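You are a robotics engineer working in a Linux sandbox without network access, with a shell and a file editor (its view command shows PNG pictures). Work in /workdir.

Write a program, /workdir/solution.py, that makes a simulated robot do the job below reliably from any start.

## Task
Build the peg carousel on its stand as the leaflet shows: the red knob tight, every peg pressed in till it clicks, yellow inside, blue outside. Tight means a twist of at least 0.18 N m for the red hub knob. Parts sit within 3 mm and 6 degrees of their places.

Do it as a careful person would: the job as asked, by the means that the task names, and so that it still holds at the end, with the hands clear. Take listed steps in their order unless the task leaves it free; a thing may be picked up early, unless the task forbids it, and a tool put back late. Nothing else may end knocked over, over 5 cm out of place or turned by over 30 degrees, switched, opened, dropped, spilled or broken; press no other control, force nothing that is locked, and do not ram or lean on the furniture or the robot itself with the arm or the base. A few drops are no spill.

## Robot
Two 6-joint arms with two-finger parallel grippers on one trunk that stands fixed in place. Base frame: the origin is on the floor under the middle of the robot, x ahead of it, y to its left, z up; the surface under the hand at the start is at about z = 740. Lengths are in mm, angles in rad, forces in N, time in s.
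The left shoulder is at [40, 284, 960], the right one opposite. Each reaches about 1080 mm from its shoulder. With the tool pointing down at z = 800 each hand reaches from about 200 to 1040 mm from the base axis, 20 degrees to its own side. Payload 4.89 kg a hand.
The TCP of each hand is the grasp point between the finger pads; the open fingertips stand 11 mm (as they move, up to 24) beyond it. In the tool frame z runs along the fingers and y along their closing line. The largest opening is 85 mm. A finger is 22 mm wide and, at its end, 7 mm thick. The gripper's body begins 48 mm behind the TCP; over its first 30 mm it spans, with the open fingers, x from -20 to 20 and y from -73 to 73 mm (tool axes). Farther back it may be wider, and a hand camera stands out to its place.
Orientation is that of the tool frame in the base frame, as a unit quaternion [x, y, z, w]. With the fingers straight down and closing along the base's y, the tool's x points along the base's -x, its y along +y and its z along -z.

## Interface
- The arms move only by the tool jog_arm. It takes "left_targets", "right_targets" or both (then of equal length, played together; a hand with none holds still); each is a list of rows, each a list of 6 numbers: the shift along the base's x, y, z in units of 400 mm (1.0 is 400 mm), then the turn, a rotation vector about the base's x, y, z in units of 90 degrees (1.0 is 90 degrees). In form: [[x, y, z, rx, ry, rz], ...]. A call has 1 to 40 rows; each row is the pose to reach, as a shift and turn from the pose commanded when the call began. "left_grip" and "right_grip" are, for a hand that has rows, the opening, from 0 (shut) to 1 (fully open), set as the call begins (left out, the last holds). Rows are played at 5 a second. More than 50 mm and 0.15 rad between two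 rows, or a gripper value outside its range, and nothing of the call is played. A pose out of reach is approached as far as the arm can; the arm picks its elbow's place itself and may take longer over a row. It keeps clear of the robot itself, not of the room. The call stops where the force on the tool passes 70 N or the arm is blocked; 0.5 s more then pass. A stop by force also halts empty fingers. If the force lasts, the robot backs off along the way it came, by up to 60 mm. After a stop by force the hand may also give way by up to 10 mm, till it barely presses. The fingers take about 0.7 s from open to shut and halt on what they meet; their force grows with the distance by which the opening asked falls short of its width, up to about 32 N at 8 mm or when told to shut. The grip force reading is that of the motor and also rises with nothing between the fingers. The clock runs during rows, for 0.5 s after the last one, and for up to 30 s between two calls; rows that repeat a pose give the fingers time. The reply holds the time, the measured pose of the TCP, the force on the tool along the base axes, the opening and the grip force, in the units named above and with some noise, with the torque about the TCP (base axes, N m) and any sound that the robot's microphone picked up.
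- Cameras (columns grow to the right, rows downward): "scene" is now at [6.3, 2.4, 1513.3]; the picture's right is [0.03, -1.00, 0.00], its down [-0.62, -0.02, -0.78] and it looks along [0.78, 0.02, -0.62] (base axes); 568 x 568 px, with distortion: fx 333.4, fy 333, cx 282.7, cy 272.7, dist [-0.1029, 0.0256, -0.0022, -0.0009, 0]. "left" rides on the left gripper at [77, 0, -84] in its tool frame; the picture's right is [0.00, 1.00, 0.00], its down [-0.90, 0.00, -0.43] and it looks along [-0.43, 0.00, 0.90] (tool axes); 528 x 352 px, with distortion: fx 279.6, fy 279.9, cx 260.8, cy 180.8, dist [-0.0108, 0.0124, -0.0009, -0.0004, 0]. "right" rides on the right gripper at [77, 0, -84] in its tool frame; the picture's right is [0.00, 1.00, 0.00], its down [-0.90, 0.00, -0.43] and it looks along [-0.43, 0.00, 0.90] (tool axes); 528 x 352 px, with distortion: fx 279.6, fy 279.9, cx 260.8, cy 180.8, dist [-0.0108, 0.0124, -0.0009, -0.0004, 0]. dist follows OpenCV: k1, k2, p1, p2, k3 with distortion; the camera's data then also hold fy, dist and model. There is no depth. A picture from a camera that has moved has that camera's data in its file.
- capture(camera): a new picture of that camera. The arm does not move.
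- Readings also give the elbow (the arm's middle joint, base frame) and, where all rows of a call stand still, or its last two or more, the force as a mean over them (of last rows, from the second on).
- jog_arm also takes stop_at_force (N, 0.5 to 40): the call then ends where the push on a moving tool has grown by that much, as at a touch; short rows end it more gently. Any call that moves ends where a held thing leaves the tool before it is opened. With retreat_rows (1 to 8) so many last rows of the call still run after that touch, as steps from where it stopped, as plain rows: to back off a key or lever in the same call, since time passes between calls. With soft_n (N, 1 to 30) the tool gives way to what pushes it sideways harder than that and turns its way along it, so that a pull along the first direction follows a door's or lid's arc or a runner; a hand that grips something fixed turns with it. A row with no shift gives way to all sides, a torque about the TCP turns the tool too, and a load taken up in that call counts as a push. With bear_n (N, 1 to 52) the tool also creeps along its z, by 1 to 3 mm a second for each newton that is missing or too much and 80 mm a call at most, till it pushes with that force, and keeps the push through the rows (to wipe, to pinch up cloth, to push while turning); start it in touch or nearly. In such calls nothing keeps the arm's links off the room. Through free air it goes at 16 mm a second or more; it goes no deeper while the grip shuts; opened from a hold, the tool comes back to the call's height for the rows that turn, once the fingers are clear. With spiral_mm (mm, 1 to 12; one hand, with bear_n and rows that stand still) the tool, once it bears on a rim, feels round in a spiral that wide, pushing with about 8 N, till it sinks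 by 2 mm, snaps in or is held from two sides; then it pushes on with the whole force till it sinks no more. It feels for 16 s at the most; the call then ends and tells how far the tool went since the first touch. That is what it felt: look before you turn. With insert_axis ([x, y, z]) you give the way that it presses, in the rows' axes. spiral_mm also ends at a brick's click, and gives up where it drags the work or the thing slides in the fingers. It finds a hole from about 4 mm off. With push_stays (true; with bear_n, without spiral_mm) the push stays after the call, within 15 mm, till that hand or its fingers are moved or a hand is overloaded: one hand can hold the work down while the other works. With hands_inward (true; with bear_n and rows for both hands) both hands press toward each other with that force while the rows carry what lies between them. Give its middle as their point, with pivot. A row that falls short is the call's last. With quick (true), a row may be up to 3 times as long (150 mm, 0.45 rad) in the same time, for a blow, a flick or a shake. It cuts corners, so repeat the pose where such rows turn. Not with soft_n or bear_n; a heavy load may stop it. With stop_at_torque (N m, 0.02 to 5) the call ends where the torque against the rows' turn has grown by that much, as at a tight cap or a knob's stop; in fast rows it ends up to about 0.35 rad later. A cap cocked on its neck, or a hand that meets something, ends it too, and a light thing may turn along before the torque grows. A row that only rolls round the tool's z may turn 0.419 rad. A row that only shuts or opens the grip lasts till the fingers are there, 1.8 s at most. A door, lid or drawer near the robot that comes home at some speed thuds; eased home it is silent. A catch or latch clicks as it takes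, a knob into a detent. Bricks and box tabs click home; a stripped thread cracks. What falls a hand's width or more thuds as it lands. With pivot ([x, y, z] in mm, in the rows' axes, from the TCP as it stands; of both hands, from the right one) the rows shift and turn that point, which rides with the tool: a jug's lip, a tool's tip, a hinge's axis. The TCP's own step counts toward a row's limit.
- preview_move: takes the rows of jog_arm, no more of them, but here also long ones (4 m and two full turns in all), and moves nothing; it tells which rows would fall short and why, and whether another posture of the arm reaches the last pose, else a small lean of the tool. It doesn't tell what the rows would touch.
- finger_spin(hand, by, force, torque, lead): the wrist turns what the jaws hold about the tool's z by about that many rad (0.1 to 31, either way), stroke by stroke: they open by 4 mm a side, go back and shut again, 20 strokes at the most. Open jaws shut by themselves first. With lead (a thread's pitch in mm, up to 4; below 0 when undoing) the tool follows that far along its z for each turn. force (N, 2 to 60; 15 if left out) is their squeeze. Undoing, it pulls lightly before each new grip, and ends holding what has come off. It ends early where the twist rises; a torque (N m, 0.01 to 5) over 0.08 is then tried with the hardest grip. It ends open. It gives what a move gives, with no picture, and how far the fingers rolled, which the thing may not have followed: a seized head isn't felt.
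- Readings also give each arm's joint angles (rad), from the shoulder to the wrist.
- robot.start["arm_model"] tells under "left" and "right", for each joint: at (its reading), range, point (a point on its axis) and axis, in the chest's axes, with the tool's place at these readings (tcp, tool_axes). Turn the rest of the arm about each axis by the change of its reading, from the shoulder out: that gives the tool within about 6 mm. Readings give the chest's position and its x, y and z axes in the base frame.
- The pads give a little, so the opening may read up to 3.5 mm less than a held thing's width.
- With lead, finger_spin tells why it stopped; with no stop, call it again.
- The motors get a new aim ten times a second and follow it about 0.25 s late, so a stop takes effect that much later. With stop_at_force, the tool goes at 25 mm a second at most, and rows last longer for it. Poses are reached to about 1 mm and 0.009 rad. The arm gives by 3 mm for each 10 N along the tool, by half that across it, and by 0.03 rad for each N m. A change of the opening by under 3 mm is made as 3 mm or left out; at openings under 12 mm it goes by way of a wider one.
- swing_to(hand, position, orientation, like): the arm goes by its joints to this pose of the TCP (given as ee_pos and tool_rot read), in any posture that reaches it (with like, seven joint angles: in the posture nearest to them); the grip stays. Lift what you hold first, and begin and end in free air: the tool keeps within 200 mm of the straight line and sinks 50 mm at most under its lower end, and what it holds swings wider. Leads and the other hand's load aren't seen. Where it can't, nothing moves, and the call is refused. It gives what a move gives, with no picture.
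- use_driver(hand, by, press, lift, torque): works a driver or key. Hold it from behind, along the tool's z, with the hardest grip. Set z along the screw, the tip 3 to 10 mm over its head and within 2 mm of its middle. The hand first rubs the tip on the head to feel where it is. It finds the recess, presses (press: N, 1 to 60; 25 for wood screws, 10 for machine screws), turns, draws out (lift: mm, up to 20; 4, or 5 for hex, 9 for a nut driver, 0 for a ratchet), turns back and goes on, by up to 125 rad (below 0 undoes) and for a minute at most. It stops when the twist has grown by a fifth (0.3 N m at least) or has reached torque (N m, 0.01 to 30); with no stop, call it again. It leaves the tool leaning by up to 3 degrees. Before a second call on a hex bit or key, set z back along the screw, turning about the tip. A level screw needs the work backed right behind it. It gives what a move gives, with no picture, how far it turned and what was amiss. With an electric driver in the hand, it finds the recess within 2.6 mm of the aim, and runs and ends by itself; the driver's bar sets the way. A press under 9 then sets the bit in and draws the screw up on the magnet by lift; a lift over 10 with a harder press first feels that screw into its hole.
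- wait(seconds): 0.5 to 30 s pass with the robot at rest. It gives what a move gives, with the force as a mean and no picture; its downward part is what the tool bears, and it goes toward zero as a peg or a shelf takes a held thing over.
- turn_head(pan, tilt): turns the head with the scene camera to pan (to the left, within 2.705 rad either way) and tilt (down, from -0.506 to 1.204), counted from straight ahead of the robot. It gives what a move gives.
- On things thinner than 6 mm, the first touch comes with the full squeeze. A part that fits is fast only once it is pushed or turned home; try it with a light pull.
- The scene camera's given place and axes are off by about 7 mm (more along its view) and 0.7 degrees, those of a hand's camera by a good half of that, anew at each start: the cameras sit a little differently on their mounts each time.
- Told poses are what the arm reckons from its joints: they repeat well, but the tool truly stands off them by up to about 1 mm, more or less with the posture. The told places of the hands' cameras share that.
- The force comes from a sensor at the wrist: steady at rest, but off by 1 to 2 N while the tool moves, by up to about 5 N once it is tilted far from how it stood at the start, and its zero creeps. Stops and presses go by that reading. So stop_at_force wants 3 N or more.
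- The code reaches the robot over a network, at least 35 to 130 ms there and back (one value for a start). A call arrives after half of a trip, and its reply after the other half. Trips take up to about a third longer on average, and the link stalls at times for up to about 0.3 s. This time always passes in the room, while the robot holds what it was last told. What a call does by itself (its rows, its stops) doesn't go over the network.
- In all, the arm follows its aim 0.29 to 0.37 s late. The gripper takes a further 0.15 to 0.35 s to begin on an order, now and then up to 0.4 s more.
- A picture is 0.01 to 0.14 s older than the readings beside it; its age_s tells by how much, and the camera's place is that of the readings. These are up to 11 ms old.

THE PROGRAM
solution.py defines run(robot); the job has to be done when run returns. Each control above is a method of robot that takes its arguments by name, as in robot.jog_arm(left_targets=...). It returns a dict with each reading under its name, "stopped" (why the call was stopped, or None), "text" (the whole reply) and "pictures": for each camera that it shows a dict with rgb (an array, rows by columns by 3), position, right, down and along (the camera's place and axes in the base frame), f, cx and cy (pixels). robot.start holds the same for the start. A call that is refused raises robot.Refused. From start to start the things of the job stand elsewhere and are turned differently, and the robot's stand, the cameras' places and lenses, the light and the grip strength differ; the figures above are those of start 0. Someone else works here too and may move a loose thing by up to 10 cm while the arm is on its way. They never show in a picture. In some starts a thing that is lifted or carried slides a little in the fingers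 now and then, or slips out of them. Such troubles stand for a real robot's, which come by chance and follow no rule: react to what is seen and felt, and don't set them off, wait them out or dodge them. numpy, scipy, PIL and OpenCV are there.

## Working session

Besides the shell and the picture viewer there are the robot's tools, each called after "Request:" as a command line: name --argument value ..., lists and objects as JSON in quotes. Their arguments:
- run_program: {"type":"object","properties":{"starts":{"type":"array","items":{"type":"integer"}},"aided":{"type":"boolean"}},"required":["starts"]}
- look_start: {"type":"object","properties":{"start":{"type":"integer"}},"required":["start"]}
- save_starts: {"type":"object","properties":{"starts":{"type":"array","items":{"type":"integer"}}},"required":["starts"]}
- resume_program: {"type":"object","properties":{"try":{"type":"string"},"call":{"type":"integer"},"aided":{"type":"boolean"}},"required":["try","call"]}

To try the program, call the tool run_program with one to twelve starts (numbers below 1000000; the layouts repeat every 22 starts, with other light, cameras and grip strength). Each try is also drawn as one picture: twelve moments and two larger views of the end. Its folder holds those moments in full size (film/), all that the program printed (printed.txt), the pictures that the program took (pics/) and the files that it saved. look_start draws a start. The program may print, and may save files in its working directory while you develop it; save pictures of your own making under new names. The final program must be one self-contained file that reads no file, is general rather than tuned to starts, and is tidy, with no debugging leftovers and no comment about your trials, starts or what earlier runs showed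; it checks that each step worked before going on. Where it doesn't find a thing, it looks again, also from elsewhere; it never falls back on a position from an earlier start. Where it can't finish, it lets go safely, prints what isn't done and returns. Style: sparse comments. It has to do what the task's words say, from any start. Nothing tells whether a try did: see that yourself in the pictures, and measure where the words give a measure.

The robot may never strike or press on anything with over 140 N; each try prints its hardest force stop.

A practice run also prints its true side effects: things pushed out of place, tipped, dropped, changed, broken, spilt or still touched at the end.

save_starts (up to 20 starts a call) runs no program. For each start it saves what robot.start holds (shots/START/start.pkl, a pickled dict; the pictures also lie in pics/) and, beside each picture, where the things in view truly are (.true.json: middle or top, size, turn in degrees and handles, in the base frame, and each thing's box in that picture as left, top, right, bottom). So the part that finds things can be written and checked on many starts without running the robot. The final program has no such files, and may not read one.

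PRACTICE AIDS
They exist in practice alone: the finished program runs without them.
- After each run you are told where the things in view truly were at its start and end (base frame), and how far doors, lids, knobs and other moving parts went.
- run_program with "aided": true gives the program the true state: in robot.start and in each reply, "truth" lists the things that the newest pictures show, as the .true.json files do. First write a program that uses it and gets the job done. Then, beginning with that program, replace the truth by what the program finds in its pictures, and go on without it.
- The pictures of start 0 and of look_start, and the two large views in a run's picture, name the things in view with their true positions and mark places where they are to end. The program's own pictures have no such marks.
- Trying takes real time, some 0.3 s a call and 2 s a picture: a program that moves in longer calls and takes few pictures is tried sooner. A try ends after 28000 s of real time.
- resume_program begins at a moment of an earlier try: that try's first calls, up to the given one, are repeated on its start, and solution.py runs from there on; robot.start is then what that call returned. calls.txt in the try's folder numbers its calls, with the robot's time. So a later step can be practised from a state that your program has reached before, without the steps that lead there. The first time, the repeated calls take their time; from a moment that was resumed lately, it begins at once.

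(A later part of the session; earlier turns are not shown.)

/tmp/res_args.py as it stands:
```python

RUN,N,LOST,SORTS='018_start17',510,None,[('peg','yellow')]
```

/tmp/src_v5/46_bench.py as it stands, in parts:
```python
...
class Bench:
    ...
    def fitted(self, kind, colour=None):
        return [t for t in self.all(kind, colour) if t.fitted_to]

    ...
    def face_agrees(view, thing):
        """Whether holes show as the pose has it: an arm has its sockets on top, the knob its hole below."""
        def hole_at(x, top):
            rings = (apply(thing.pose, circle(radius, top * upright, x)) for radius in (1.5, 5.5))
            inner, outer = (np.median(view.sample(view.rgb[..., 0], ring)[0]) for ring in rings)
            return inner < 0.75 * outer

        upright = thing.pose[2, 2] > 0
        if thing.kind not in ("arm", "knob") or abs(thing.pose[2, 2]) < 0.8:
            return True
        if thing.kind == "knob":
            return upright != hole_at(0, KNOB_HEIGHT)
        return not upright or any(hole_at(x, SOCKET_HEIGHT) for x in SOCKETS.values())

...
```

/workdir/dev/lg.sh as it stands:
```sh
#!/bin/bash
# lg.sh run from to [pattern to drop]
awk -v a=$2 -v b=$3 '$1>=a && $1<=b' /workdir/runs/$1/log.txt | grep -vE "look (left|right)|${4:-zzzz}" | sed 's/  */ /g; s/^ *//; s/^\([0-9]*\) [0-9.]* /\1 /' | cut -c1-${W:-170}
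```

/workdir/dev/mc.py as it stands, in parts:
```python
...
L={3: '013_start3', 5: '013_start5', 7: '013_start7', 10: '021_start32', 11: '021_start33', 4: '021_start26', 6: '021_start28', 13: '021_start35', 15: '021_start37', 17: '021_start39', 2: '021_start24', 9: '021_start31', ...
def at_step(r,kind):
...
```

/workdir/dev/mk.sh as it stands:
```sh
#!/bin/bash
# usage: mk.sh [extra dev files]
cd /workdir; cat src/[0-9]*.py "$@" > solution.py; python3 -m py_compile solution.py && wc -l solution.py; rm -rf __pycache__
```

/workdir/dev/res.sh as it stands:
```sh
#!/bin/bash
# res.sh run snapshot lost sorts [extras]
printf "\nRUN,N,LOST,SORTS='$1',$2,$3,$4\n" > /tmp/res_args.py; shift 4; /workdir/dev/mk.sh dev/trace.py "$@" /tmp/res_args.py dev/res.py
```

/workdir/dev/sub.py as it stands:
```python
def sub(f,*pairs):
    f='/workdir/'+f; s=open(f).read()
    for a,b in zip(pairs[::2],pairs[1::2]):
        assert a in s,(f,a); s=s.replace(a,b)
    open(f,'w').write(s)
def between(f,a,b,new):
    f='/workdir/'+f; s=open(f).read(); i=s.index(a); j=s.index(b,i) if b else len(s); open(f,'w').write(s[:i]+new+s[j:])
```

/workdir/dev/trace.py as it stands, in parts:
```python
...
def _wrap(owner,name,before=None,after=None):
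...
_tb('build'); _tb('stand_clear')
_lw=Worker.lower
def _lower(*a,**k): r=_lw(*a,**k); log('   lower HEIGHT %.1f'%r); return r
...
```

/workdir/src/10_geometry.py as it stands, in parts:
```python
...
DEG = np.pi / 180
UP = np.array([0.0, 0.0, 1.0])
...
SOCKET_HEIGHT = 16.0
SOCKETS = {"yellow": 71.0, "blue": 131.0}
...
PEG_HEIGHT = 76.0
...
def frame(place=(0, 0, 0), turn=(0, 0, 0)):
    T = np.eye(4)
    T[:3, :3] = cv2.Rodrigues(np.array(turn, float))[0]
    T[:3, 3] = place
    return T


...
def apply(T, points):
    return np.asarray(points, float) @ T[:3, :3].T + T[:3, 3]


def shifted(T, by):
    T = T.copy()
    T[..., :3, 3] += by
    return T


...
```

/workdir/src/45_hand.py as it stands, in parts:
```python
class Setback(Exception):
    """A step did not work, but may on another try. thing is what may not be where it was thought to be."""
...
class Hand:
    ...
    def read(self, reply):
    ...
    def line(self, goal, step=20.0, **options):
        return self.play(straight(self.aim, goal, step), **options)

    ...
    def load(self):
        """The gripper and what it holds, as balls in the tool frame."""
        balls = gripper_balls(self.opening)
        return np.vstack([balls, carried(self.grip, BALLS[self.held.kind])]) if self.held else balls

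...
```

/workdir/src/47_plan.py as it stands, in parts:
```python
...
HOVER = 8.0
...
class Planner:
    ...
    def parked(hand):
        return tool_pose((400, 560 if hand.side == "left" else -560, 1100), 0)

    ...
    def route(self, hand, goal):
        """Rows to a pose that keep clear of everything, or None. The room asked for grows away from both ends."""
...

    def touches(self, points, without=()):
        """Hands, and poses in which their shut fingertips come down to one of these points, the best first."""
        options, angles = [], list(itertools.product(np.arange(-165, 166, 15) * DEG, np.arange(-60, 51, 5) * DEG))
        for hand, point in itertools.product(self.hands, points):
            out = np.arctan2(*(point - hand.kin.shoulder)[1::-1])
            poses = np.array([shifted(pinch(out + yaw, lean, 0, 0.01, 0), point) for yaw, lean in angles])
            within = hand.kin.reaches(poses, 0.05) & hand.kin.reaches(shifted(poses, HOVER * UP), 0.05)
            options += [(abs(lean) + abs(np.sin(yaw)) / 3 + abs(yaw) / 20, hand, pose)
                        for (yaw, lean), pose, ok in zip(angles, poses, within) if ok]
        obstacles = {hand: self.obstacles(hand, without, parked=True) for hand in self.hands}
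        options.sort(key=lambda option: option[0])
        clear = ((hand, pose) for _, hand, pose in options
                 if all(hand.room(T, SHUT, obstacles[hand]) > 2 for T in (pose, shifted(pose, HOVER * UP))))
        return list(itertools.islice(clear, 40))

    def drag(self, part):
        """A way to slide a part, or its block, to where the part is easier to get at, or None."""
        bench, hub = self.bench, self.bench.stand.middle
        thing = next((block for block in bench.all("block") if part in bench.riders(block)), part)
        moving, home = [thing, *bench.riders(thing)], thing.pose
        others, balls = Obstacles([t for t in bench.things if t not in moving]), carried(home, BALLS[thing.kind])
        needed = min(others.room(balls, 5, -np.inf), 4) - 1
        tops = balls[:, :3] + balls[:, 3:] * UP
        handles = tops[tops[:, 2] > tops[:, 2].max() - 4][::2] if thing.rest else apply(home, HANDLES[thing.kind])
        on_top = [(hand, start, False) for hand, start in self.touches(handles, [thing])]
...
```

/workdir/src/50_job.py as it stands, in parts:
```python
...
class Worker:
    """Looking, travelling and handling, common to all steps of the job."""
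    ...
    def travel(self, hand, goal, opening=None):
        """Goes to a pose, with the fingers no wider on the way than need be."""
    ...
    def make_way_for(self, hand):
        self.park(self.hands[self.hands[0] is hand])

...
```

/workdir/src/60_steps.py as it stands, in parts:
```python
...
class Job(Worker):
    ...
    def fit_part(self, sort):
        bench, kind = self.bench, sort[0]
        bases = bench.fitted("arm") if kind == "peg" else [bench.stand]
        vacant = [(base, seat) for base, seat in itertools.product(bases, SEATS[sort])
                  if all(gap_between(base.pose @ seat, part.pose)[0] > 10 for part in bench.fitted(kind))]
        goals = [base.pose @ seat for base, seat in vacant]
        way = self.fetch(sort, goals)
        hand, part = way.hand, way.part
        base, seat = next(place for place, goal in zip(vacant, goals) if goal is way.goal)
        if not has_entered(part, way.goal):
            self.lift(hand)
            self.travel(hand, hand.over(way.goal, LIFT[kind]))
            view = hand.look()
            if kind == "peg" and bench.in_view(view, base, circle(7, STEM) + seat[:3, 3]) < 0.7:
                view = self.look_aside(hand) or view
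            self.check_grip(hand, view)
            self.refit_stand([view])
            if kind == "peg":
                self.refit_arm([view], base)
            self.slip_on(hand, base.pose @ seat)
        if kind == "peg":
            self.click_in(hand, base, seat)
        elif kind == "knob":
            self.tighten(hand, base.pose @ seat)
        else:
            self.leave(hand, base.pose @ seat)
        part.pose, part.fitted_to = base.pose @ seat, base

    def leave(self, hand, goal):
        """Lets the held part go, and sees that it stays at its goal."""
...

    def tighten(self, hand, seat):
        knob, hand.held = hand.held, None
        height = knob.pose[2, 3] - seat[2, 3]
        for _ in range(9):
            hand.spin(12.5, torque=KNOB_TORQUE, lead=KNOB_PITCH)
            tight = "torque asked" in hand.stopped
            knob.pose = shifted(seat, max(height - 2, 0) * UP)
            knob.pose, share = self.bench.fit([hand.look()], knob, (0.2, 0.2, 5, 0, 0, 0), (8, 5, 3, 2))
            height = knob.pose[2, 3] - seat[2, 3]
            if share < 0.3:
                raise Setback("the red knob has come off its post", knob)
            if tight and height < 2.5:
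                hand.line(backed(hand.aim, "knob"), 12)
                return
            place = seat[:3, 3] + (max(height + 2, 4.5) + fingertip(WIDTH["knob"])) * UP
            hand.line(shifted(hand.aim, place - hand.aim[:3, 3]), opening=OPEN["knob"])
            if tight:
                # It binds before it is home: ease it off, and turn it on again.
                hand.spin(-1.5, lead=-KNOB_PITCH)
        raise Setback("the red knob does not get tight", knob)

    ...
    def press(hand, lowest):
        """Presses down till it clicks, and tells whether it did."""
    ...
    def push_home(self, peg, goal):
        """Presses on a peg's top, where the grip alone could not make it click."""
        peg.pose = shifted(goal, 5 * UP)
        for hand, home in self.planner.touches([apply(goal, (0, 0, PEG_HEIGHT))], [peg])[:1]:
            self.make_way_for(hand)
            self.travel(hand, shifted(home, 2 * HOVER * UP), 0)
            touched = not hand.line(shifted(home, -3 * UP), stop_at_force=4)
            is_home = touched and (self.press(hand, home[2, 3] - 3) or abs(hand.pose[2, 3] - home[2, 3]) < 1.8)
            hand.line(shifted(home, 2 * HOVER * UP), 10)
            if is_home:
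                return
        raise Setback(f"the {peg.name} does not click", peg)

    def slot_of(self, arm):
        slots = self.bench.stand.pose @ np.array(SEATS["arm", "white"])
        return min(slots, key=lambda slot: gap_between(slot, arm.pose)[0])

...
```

View /tmp/a.png

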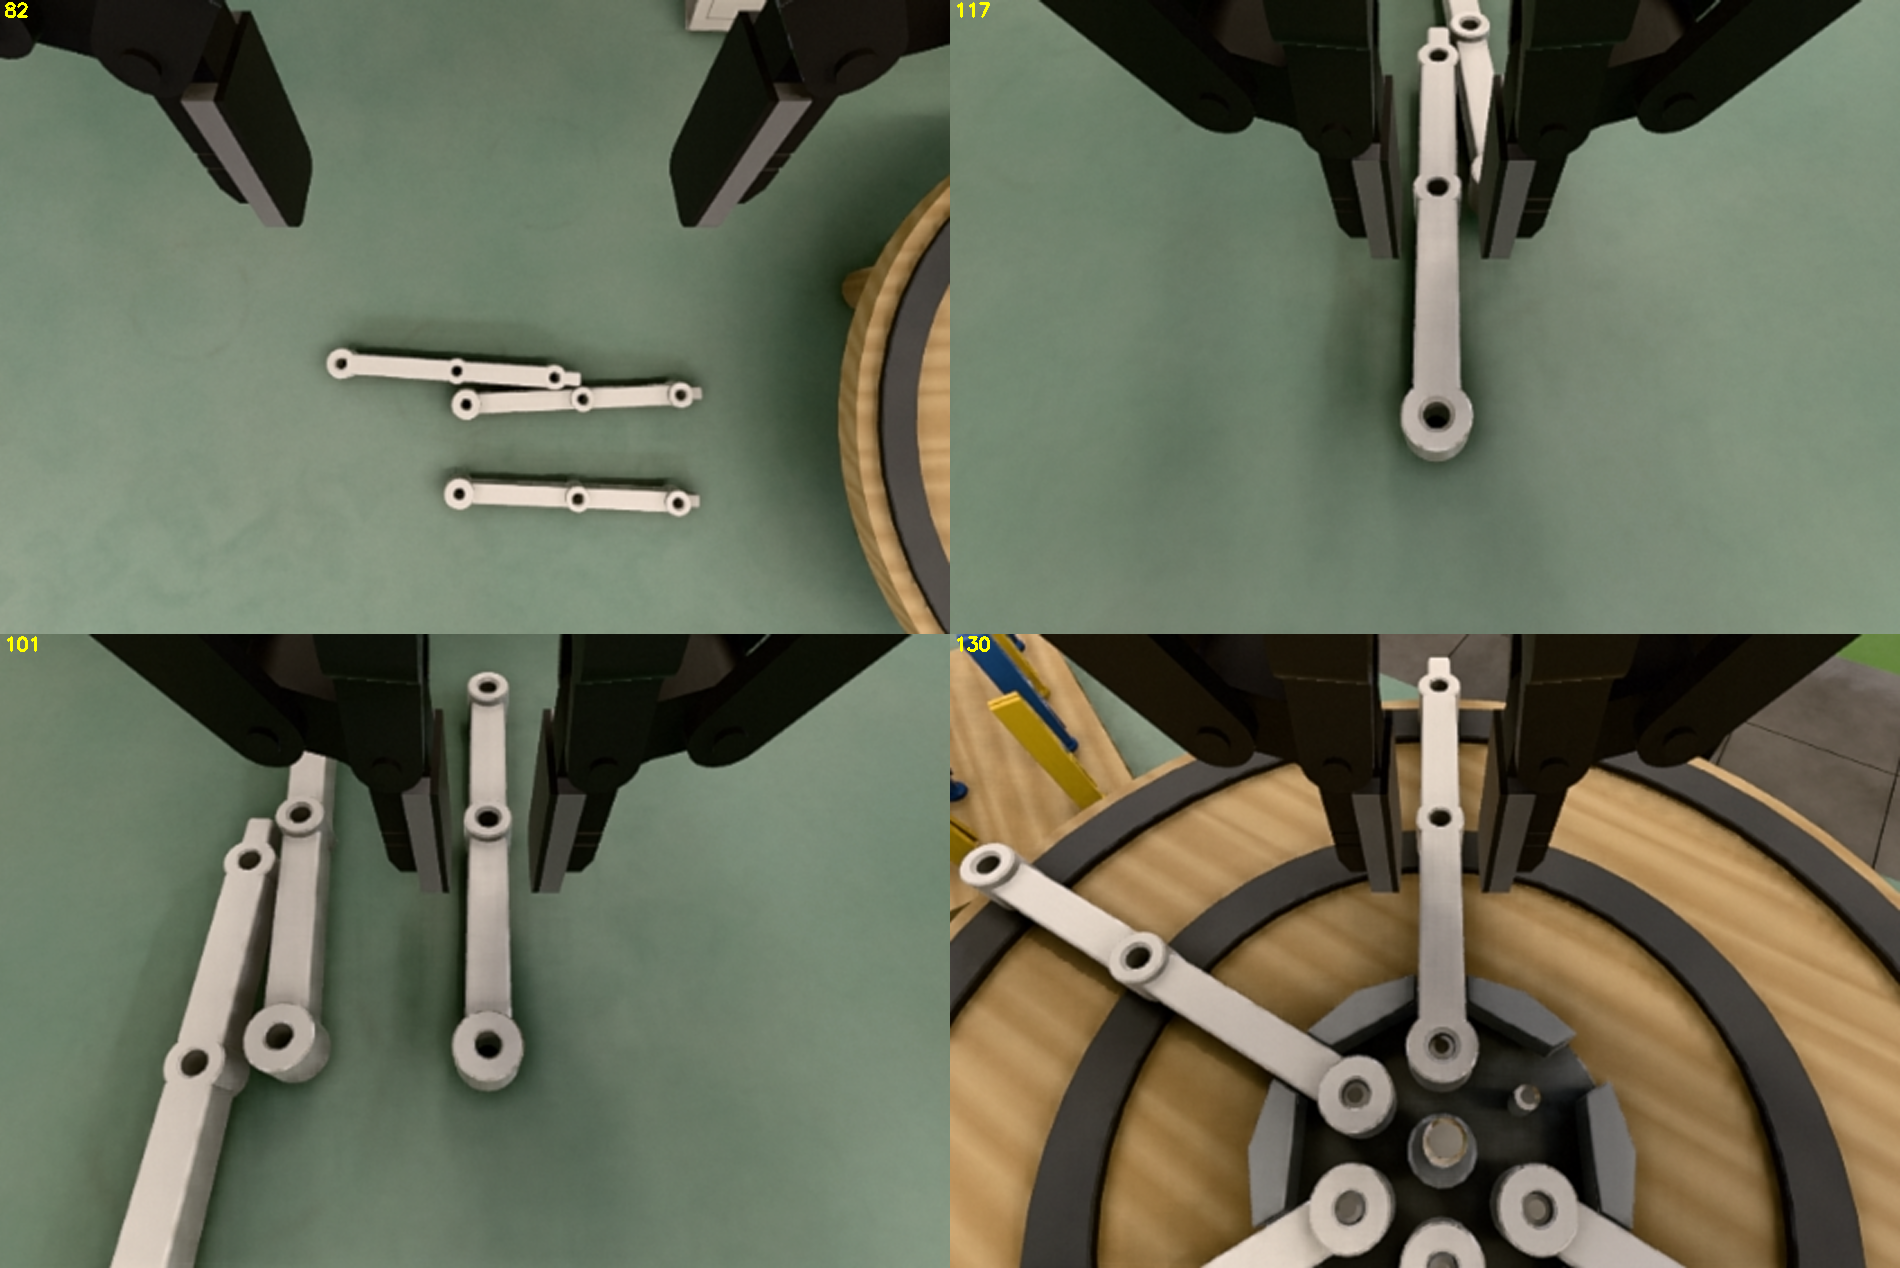

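```bash
cd /workdir; cp -r src /tmp/src_v6a; python3 - <<'E'
exec(open('/workdir/dev/sub.py').read())
sub('src/46_bench.py','''        """Whether holes show as the pose has it: an arm has its sockets on top, the knob its hole below."""''',
'''        """Whether holes show as the pose has it: an arm's sockets go right through, the knob's hole is below."""''',
'''        return not upright or any(hole_at''','''        return any(hole_at''')
sub('src/47_plan.py','def touches(self, points, without=()):','def touches(self, points, without=(), hands=None):',
'for hand, point in itertools.product(self.hands, points):','for hand, point in itertools.product(hands or self.hands, points):')
sub('src/50_job.py','''    def drag(self, part):
''','''    def touch(self, thing, point, hands=None):
        """Brings shut fingertips down on a point of a thing. Returns the hand, and how far above the point it is."""
        for hand, pose in self.planner.touches([apply(thing.pose, point)], [thing], hands)[:1]:
            self.make_way_for(hand)
            self.travel(hand, shifted(pose, 2 * HOVER * UP), 0)
            if not hand.line(shifted(pose, -HOVER * UP), stop_at_force=4):
                return hand, hand.pose[2, 3] - pose[2, 3]
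        raise Setback(f"the {thing.name} is not to be felt in its place", thing)

    def drag(self, part):
''')
between('src/60_steps.py','''        peg.pose = shifted(goal, 5 * UP)
''','''    def slot_of''','''        peg.pose = goal
        hand, height = self.touch(peg, (0, 0, PEG_HEIGHT))
        home = shifted(hand.pose, -height * UP)
        has_clicked = abs(height) < 1.8 and sum(each.clicks for each in self.hands) > len(self.bench.fitted("peg"))
        is_home = self.press(hand, home[2, 3] - 3) or has_clicked
        hand.line(shifted(home, 2 * HOVER * UP), 10)
        if not is_home:
            raise Setback(f"the {peg.name} does not click", peg)

''')
sub('src/60_steps.py','''            self.leave(hand, base.pose @ seat)
''','''            self.leave(hand, base.pose @ seat)
        if kind == "arm":
            self.check_face(hand, part)
''','''    def tighten(self, hand, seat):
''','''    def check_face(self, hand, arm):
        """An arm looks much the same from below, so this feels whether its sockets stand proud of its beam."""
        heights = []
        for x in (40, SOCKETS["yellow"]):
            heights.append(self.touch(arm, (x, 0, SOCKET_HEIGHT), [hand])[1])
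            hand.line(shifted(hand.pose, 2 * HOVER * UP))
        if heights[1] - heights[0] < 1.8:
            arm.pose = arm.pose @ frame(SOCKET_HEIGHT * UP, (np.pi, 0, 0))
            raise Setback(f"the {arm.name} lies upside down")

    def tighten(self, hand, seat):
''')
sub('dev/trace.py',"_lw=Worker.lower","_wrap(Job,'touch',None,lambda r,*a:'TOUCH %.1f lean %.0f'%(r[1],np.arccos(min(1,-r[0].pose[2,2]))/DEG))\n_lw=Worker.lower")
E
cat dev/res.py; python3 -c "
import pickle; print(sorted(pickle.load(open('runs/030_start71/states.pkl','rb'))))"; sed -n 76,84p runs/030_start71/calls.txt
```

```text
# resume from a snapshot; RUN and N are filled in by res.sh
def run(robot):
    w=revive(robot,RUN,N); w.get_bearings=lambda:None
    for h in w.hands: h.aim=h.pose
    if LOST:
        h=min(w.hands,key=lambda h:h.opening); t=min(w.bench.loose(LOST[0]),key=lambda t:np.linalg.norm(t.pose[:2,3]-LOST[1:])); w.bench.things.remove(t); w.search([h.pose[:3,3]])
    try:
        for sort in SORTS: w.persist(w.fit_part,sort)
        if not SORTS: w.build()
        print('done')
    except Setback as e: print('FAILED',e)
[40, 55, 70, 82, 98, 114, 130, 146, 163, 211, 258, 281, 308, 334, 359, 394, 440, 467, 489, 514, 541]
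76 132.6 s jog_arm
77 132.8 s capture
78 134.4 s jog_arm
79 136.0 s jog_arm
80 139.4 s jog_arm
81 141.3 s jog_arm
82 141.5 s capture
83 143.7 s jog_arm
84 147.4 s jog_arm
```

```bash
cd /workdir; dev/res.sh 030_start71 114 None "[('arm','white')]*2"
```

```text
1986 solution.py
```

Request:
resume_program --try "030_start71" --call 114

```text
start 71: the program ran to its end; ended at 426 s after 131 calls; force stops 0; side effects: none; picture: runs/031_start71/film.png
truly, at the start (base frame, mm): carousel arm middle [594.0, 396.0, 748.0], turned -68.0 degrees; carousel arm middle [661.0, 415.0, 748.0], turned -58.0 degrees; carousel arm middle [719.0, 464.0, 748.0], turned -84.0 degrees; carousel arm middle [778.0, 469.0, 748.0], turned -79.0 degrees; carousel arm middle [924.0, 466.0, 748.0], turned -56.0 degrees; carousel arm middle [822.0, 533.0, 748.0], turned -60.0 degrees; locking disc middle [997.0, 14.0, 748.0], turned -75.0 degrees; red hub knob middle [1061.0, -83.0, 749.0], turned -69.0 degrees; yellow swivel peg middle [802.0, -71.0, 784.0], turned -102.0 degrees; yellow swivel peg middle [829.0, -236.0, 784.0], turned -102.0 degrees; yellow swivel peg middle [909.0, -146.0, 784.0], turned -102.0 degrees; yellow swivel peg middle [781.0, -172.0, 784.0], turned -102.0 degrees; yellow swivel peg middle [861.0, -83.0, 784.0], turned -102.0 degrees; yellow swivel peg middle [888.0, -248.0, 784.0], turned -102.0 degrees; blue swivel peg middle [850.0, -134.0, 784.0], turned -102.0 degrees; blue swivel peg middle [792.0, -122.0, 784.0], turned -102.0 degrees
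truly, at the end (base frame, mm): carousel arm middle [826.0, 91.0, 837.0], turned -77.0 degrees; carousel arm middle [873.0, 245.0, 837.0], turned 43.0 degrees; carousel arm middle [784.0, 272.0, 837.0], turned 103.0 degrees; carousel arm middle [716.0, 208.0, 837.0], turned 163.0 degrees; carousel arm middle [894.0, 155.0, 837.0], turned -17.0 degrees; carousel arm middle [737.0, 117.0, 837.0], turned -137.0 degrees; locking disc middle [997.0, 14.0, 748.0], turned -75.0 degrees; red hub knob middle [1061.0, -83.0, 749.0], turned -69.0 degrees; yellow swivel peg middle [802.0, -71.0, 784.0], turned -102.0 degrees; yellow swivel peg middle [829.0, -236.0, 784.0], turned -102.0 degrees; yellow swivel peg middle [909.0, -146.0, 784.0], turned -102.0 degrees; yellow swivel peg middle [781.0, -172.0, 784.0], turned -102.0 degrees; yellow swivel peg middle [861.0, -83.0, 784.0], turned -102.0 degrees; yellow swivel peg middle [888.0, -248.0, 784.0], turned -102.0 degrees; blue swivel peg middle [850.0, -134.0, 784.0], turned -102.0 degrees; blue swivel peg middle [792.0, -122.0, 784.0], turned -102.0 degrees
Setback: the white arm lies upside down.
done
```

```bash
cd /workdir; W=150 dev/lg.sh 031_start71 130 138 'fit '; W=170 dev/lg.sh 031_start71 138 300 'jog_|fit '
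```

```text
131 jog_ l 1 {'left_grip': 0.0} p [756.7, 135.6, 885.8] F [0.2, 1.0, -0.2] o 0.0 
132 jog_ l 18 p [758.8, 137.8, 884.8] F [-0.2, 0.5, 0.1] o 0.0 
133 jog_ l 2 {'stop_at_force': 4} p [759.2, 137.6, 868.8] F [0.2, 0.5, 0.8] o 0.0 stopped in row 2 (left hand): FORCE
133 touch TOUCH -0.2 lean 0 
134 jog_ l 1 p [758.8, 137.8, 884.2] F [0.2, 0.3, -0.6] o 0.0 
135 jog_ l 5 p [735.7, 116.3, 884.9] F [0.3, 0.9, 0.0] o 0.0 
136 jog_ l 2 {'stop_at_force': 4} p [735.8, 116.2, 868.8] F [0.0, 0.5, 0.6] o 0.0 stopped in row 2 (left hand): FORCE
136 touch TOUCH -0.2 lean 0 
137 jog_ l 1 p [735.8, 116.5, 884.2] F [0.1, 0.4, -0.5] o 0.0 
137 SETBACK in fit_part the white arm lies upside down
137 recover 
137 search 
137 fit_part ('arm', 'white') =====
137 righting PLAN white arm [738. 118. 839.] True 
137 pick left white arm rest 3 [787.85 164.98 844.96] rpy[-180. 0. -136.8] lean 0
138 jog_ l 18 p [757.0, 135.8, 892.9] F [0.0, 0.3, 0.0] o 0.0 
145 set_down [526.81 543.97 760.78] rpy[129. 0. 60.]
148 check_grip 
149 lower HEIGHT -4.3
151 search 
154 notice loose {'arm': 1, 'disc': 1, 'knob': 1, 'peg': 12}
154 spot_stray [559.4 607.27 748. ] rpy[ 0. 0. 60.]
160 notice loose {'arm': 1, 'disc': 1, 'knob': 1, 'peg': 12}
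160 notice loose {'arm': 1, 'disc': 1, 'knob': 1, 'peg': 12}
160 notice loose {'arm': 1, 'disc': 1, 'knob': 1, 'peg': 12}
160 notice_stray missing [] last white arm rest 1 [518.84 549.45 748.46] rpy[89.8 0.8 60.3]
160 righting PLAN white arm [558. 606. 748.] True 
160 pick left white arm rest 1 [518.84 549.45 748.46] rpy[89.8 0.8 60.3] lean -1
168 set_down [527.58 543.53 750.34] rpy[39. 0. 60.]
170 check_grip 
171 lower HEIGHT -3.9
173 search 
176 notice loose {'arm': 1, 'disc': 1, 'knob': 1, 'peg': 12}
176 spot_stray [571.56 595.28 748. ] rpy[ 0. 0. 55.]
182 notice loose {'arm': 1, 'disc': 1, 'knob': 1, 'peg': 12}
182 notice loose {'arm': 1, 'disc': 1, 'knob': 1, 'peg': 12}
182 notice loose {'arm': 1, 'disc': 1, 'knob': 1, 'peg': 12}
182 notice_stray missing [] last white arm rest 1 [529.54 542.74 748.39] rpy[89.8 0.8 57.4]
182 righting PLAN white arm [572. 598. 747.] True 
182 pick left white arm rest 1 [529.54 542.74 748.39] rpy[89.8 0.8 57.4] lean -1
190 set_down [527.58 543.53 750.34] rpy[39. 0. 60.]
192 check_grip 
193 lower HEIGHT -5.2
195 search 
198 notice loose {'arm': 2, 'disc': 1, 'knob': 1, 'peg': 12}
198 pick left white arm rest 0 [526.96 543.76 740. ] rpy[ 0. 0. 60.9] lean 0
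209 check_grip 
209 fit_pose share 0.98 moved [-0.13 0.28 0. ] rpy[ 0. 0. -0.] 
209 slip_on [787.81 165.28 828.96] rpy[ 0. 0. -136.8]
211 lower HEIGHT -0.2
211 leave 
217 touch TOUCH -3.3 lean 0 
220 touch TOUCH -0.3 lean 0 
221 fit_part ('arm', 'white') =====
221 pick left white arm rest 0 [764.51 536.82 740. ] rpy[ 0. 0. -79.] lean 0
233 check_grip 
233 fit_pose share 0.93 moved [-0.24 -0.12 0. ] rpy[ 0. 0. -0.] 
233 slip_on [782.07 188.6 828.96] rpy[ 0. 0. 163.2]
235 lower HEIGHT -0.1
235 leave 
241 touch TOUCH -3.5 lean 0 
244 touch TOUCH -0.2 lean 0 
```

```bash
cd /workdir; python3 - <<'E'
exec(open('/workdir/dev/sub.py').read())
sub('src/60_steps.py','if heights[1] - heights[0] < 1.8:','if heights[1] - heights[0] < 1.6:')
sub('src/50_job.py','''        for hand, pose in self.planner.touches([apply(thing.pose, point)], [thing], hands)[:1]:
''','''        points = [apply(thing.pose, point)]
        for hand, pose in (self.planner.touches(points, [thing], hands) or self.planner.touches(points, [thing]))[:1]:
''')
E
cat > /tmp/u.py <<'E'
__name__='x'
exec(open('/workdir/dev/mc.py').read())
for l in sorted(L)[int(sys.argv[1])::2]:
    B,P,n=at_step(L[l],'disc'); out=[]
    for h in P.hands:
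        for a in B.fitted('arm'):
            s=''; h.opening=0
            for x in (40,71):
                o=P.touches([apply(a.pose,(x,0,16))],[a],[h])
                if not o: s+='-/'; continue
                T=shifted(o[0][1],16*UP); s+='%d%s/'%(round(np.arccos(min(1,-T[2,2]))/DEG),'' if P.route(h,T) is not None else '!'); h.aim=h.pose=shifted(T,-3.5*UP)
            if P.route(h,P.parked(h)) is None: s+='!!'
            h.aim=h.pose=P.parked(h); out.append(s[:-1])
        out.append('|')
    print(l,*out,flush=True)
E
python3 /tmp/u.py 0 > /tmp/k.txt & python3 /tmp/u.py 1; wait; cat /tmp/k.txt
```

```text
1 20/25 0/0 10/5 5/0 30/35 20/25 | 0/0 0/0 0/0 0/0 0/0 0/0 |
3 5/10 0/0 0/0 0/0 5/10 15/20 | 0/0 0/5 0/0 0/0 5/15 0/5 |
5 0/0 0/0 0/0 0/0 0/0 0/0 | 20/25 30/40 5/0 0/0 25/30 10/5 |
7 0/0 0/0 0/0 0/0 0/0 5/10 | 20/25 0/0 0/0 10/15 0/0 10/15 |
9 30/35 5/0 10/10 35/45 25/30 15/10 | 0/0 0/0 0/0 0/0 0/0 0/0 |
11 10/15 0/5 0/0 0/0 0/5 0/0 | 10/15 0/0 0/0 0/0 15/25 10/15 |
13 0/5 0/0 0/0 0/0 0/0 0/0 | 20/20 0/0 25/30 0/0 0/0 15/20 |
15 0/0 0/0 10/15 0/0 10/15 15/25 | 0/0 0/0 10/15 0/5 0/0 0/5 |
17 20/25 0/0 5/0 30/40 10/5 20/25 | 0/0 0/0 0/0 0/0 0/0 0/0 |
19 0/0 0/0 0/0 0/0 0/0 5/10 | 0/0 0/0 15/20 0/0 5/10 5/10 |
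21 0/0 0/0 0/0 10/15 15/25 10/15 | 0/10 0/0 0/0 10/20 5/10 0/0 |
0 0/5 0/0 0/0 0/0 0/0 10/15 | 15/20 0/0 0/0 0/0 10/10 10/10 |
2 0/0 0/0 0/0 0/0 0/0 0/0 | 0/0 20/20 0/0 15/20 0/0 25/30 |
4 0/0 0/0 0/0 0/0 0/0 0/10 | 25/30 0/0 0/0 15/20 0/0 15/20 |
6 0/0 0/5 0/0 0/5 0/0 10/15 | 0/10 10/20 0/0 0/0 0/0 5/10 |
8 0/0 0/0 0/0 0/0 0/0 0/0 | 45/40 -/- 40/35 30/25 -/- -/- |
10 0/0 0/0 0/0 0/5 10/15 0/5 | 15/20 0/0 0/0 0/0 15/20 20/30 |
12 0/5 0/0 0/0 0/5 0/0 10/15 | 20/30 0/0 0/0 0/0 15/20 15/20 |
14 30/40 0/0 10/10 10/5 25/30 20/25 | 0/0 0/0 0/0 0/0 0/5 0/0 |
16 35/30 -/- -/- 25/15 30/25 55/- | 0/0 0/0 0/0 0/0 0/0 0/0 |
18 0/0 0/0 25/30 0/0 15/20 15/20 | 0/0 0/5 0/5 0/0 10/15 0/0 |
20 0/0 0/0 0/0 0/0 0/0 0/0 | 25/30 10/10 0/0 10/5 25/30 35/45 |
```

```bash
cd /workdir; sed -i 's/for x in (40, SOCKETS\["yellow"\])/for x in (36, SOCKETS["yellow"])/' src/60_steps.py; grep -n "36, SOCKETS" src/60_steps.py; dev/mk.sh dev/trace.py dev/go.py
```

```text
93:        for x in (36, SOCKETS["yellow"]):
1976 solution.py
```

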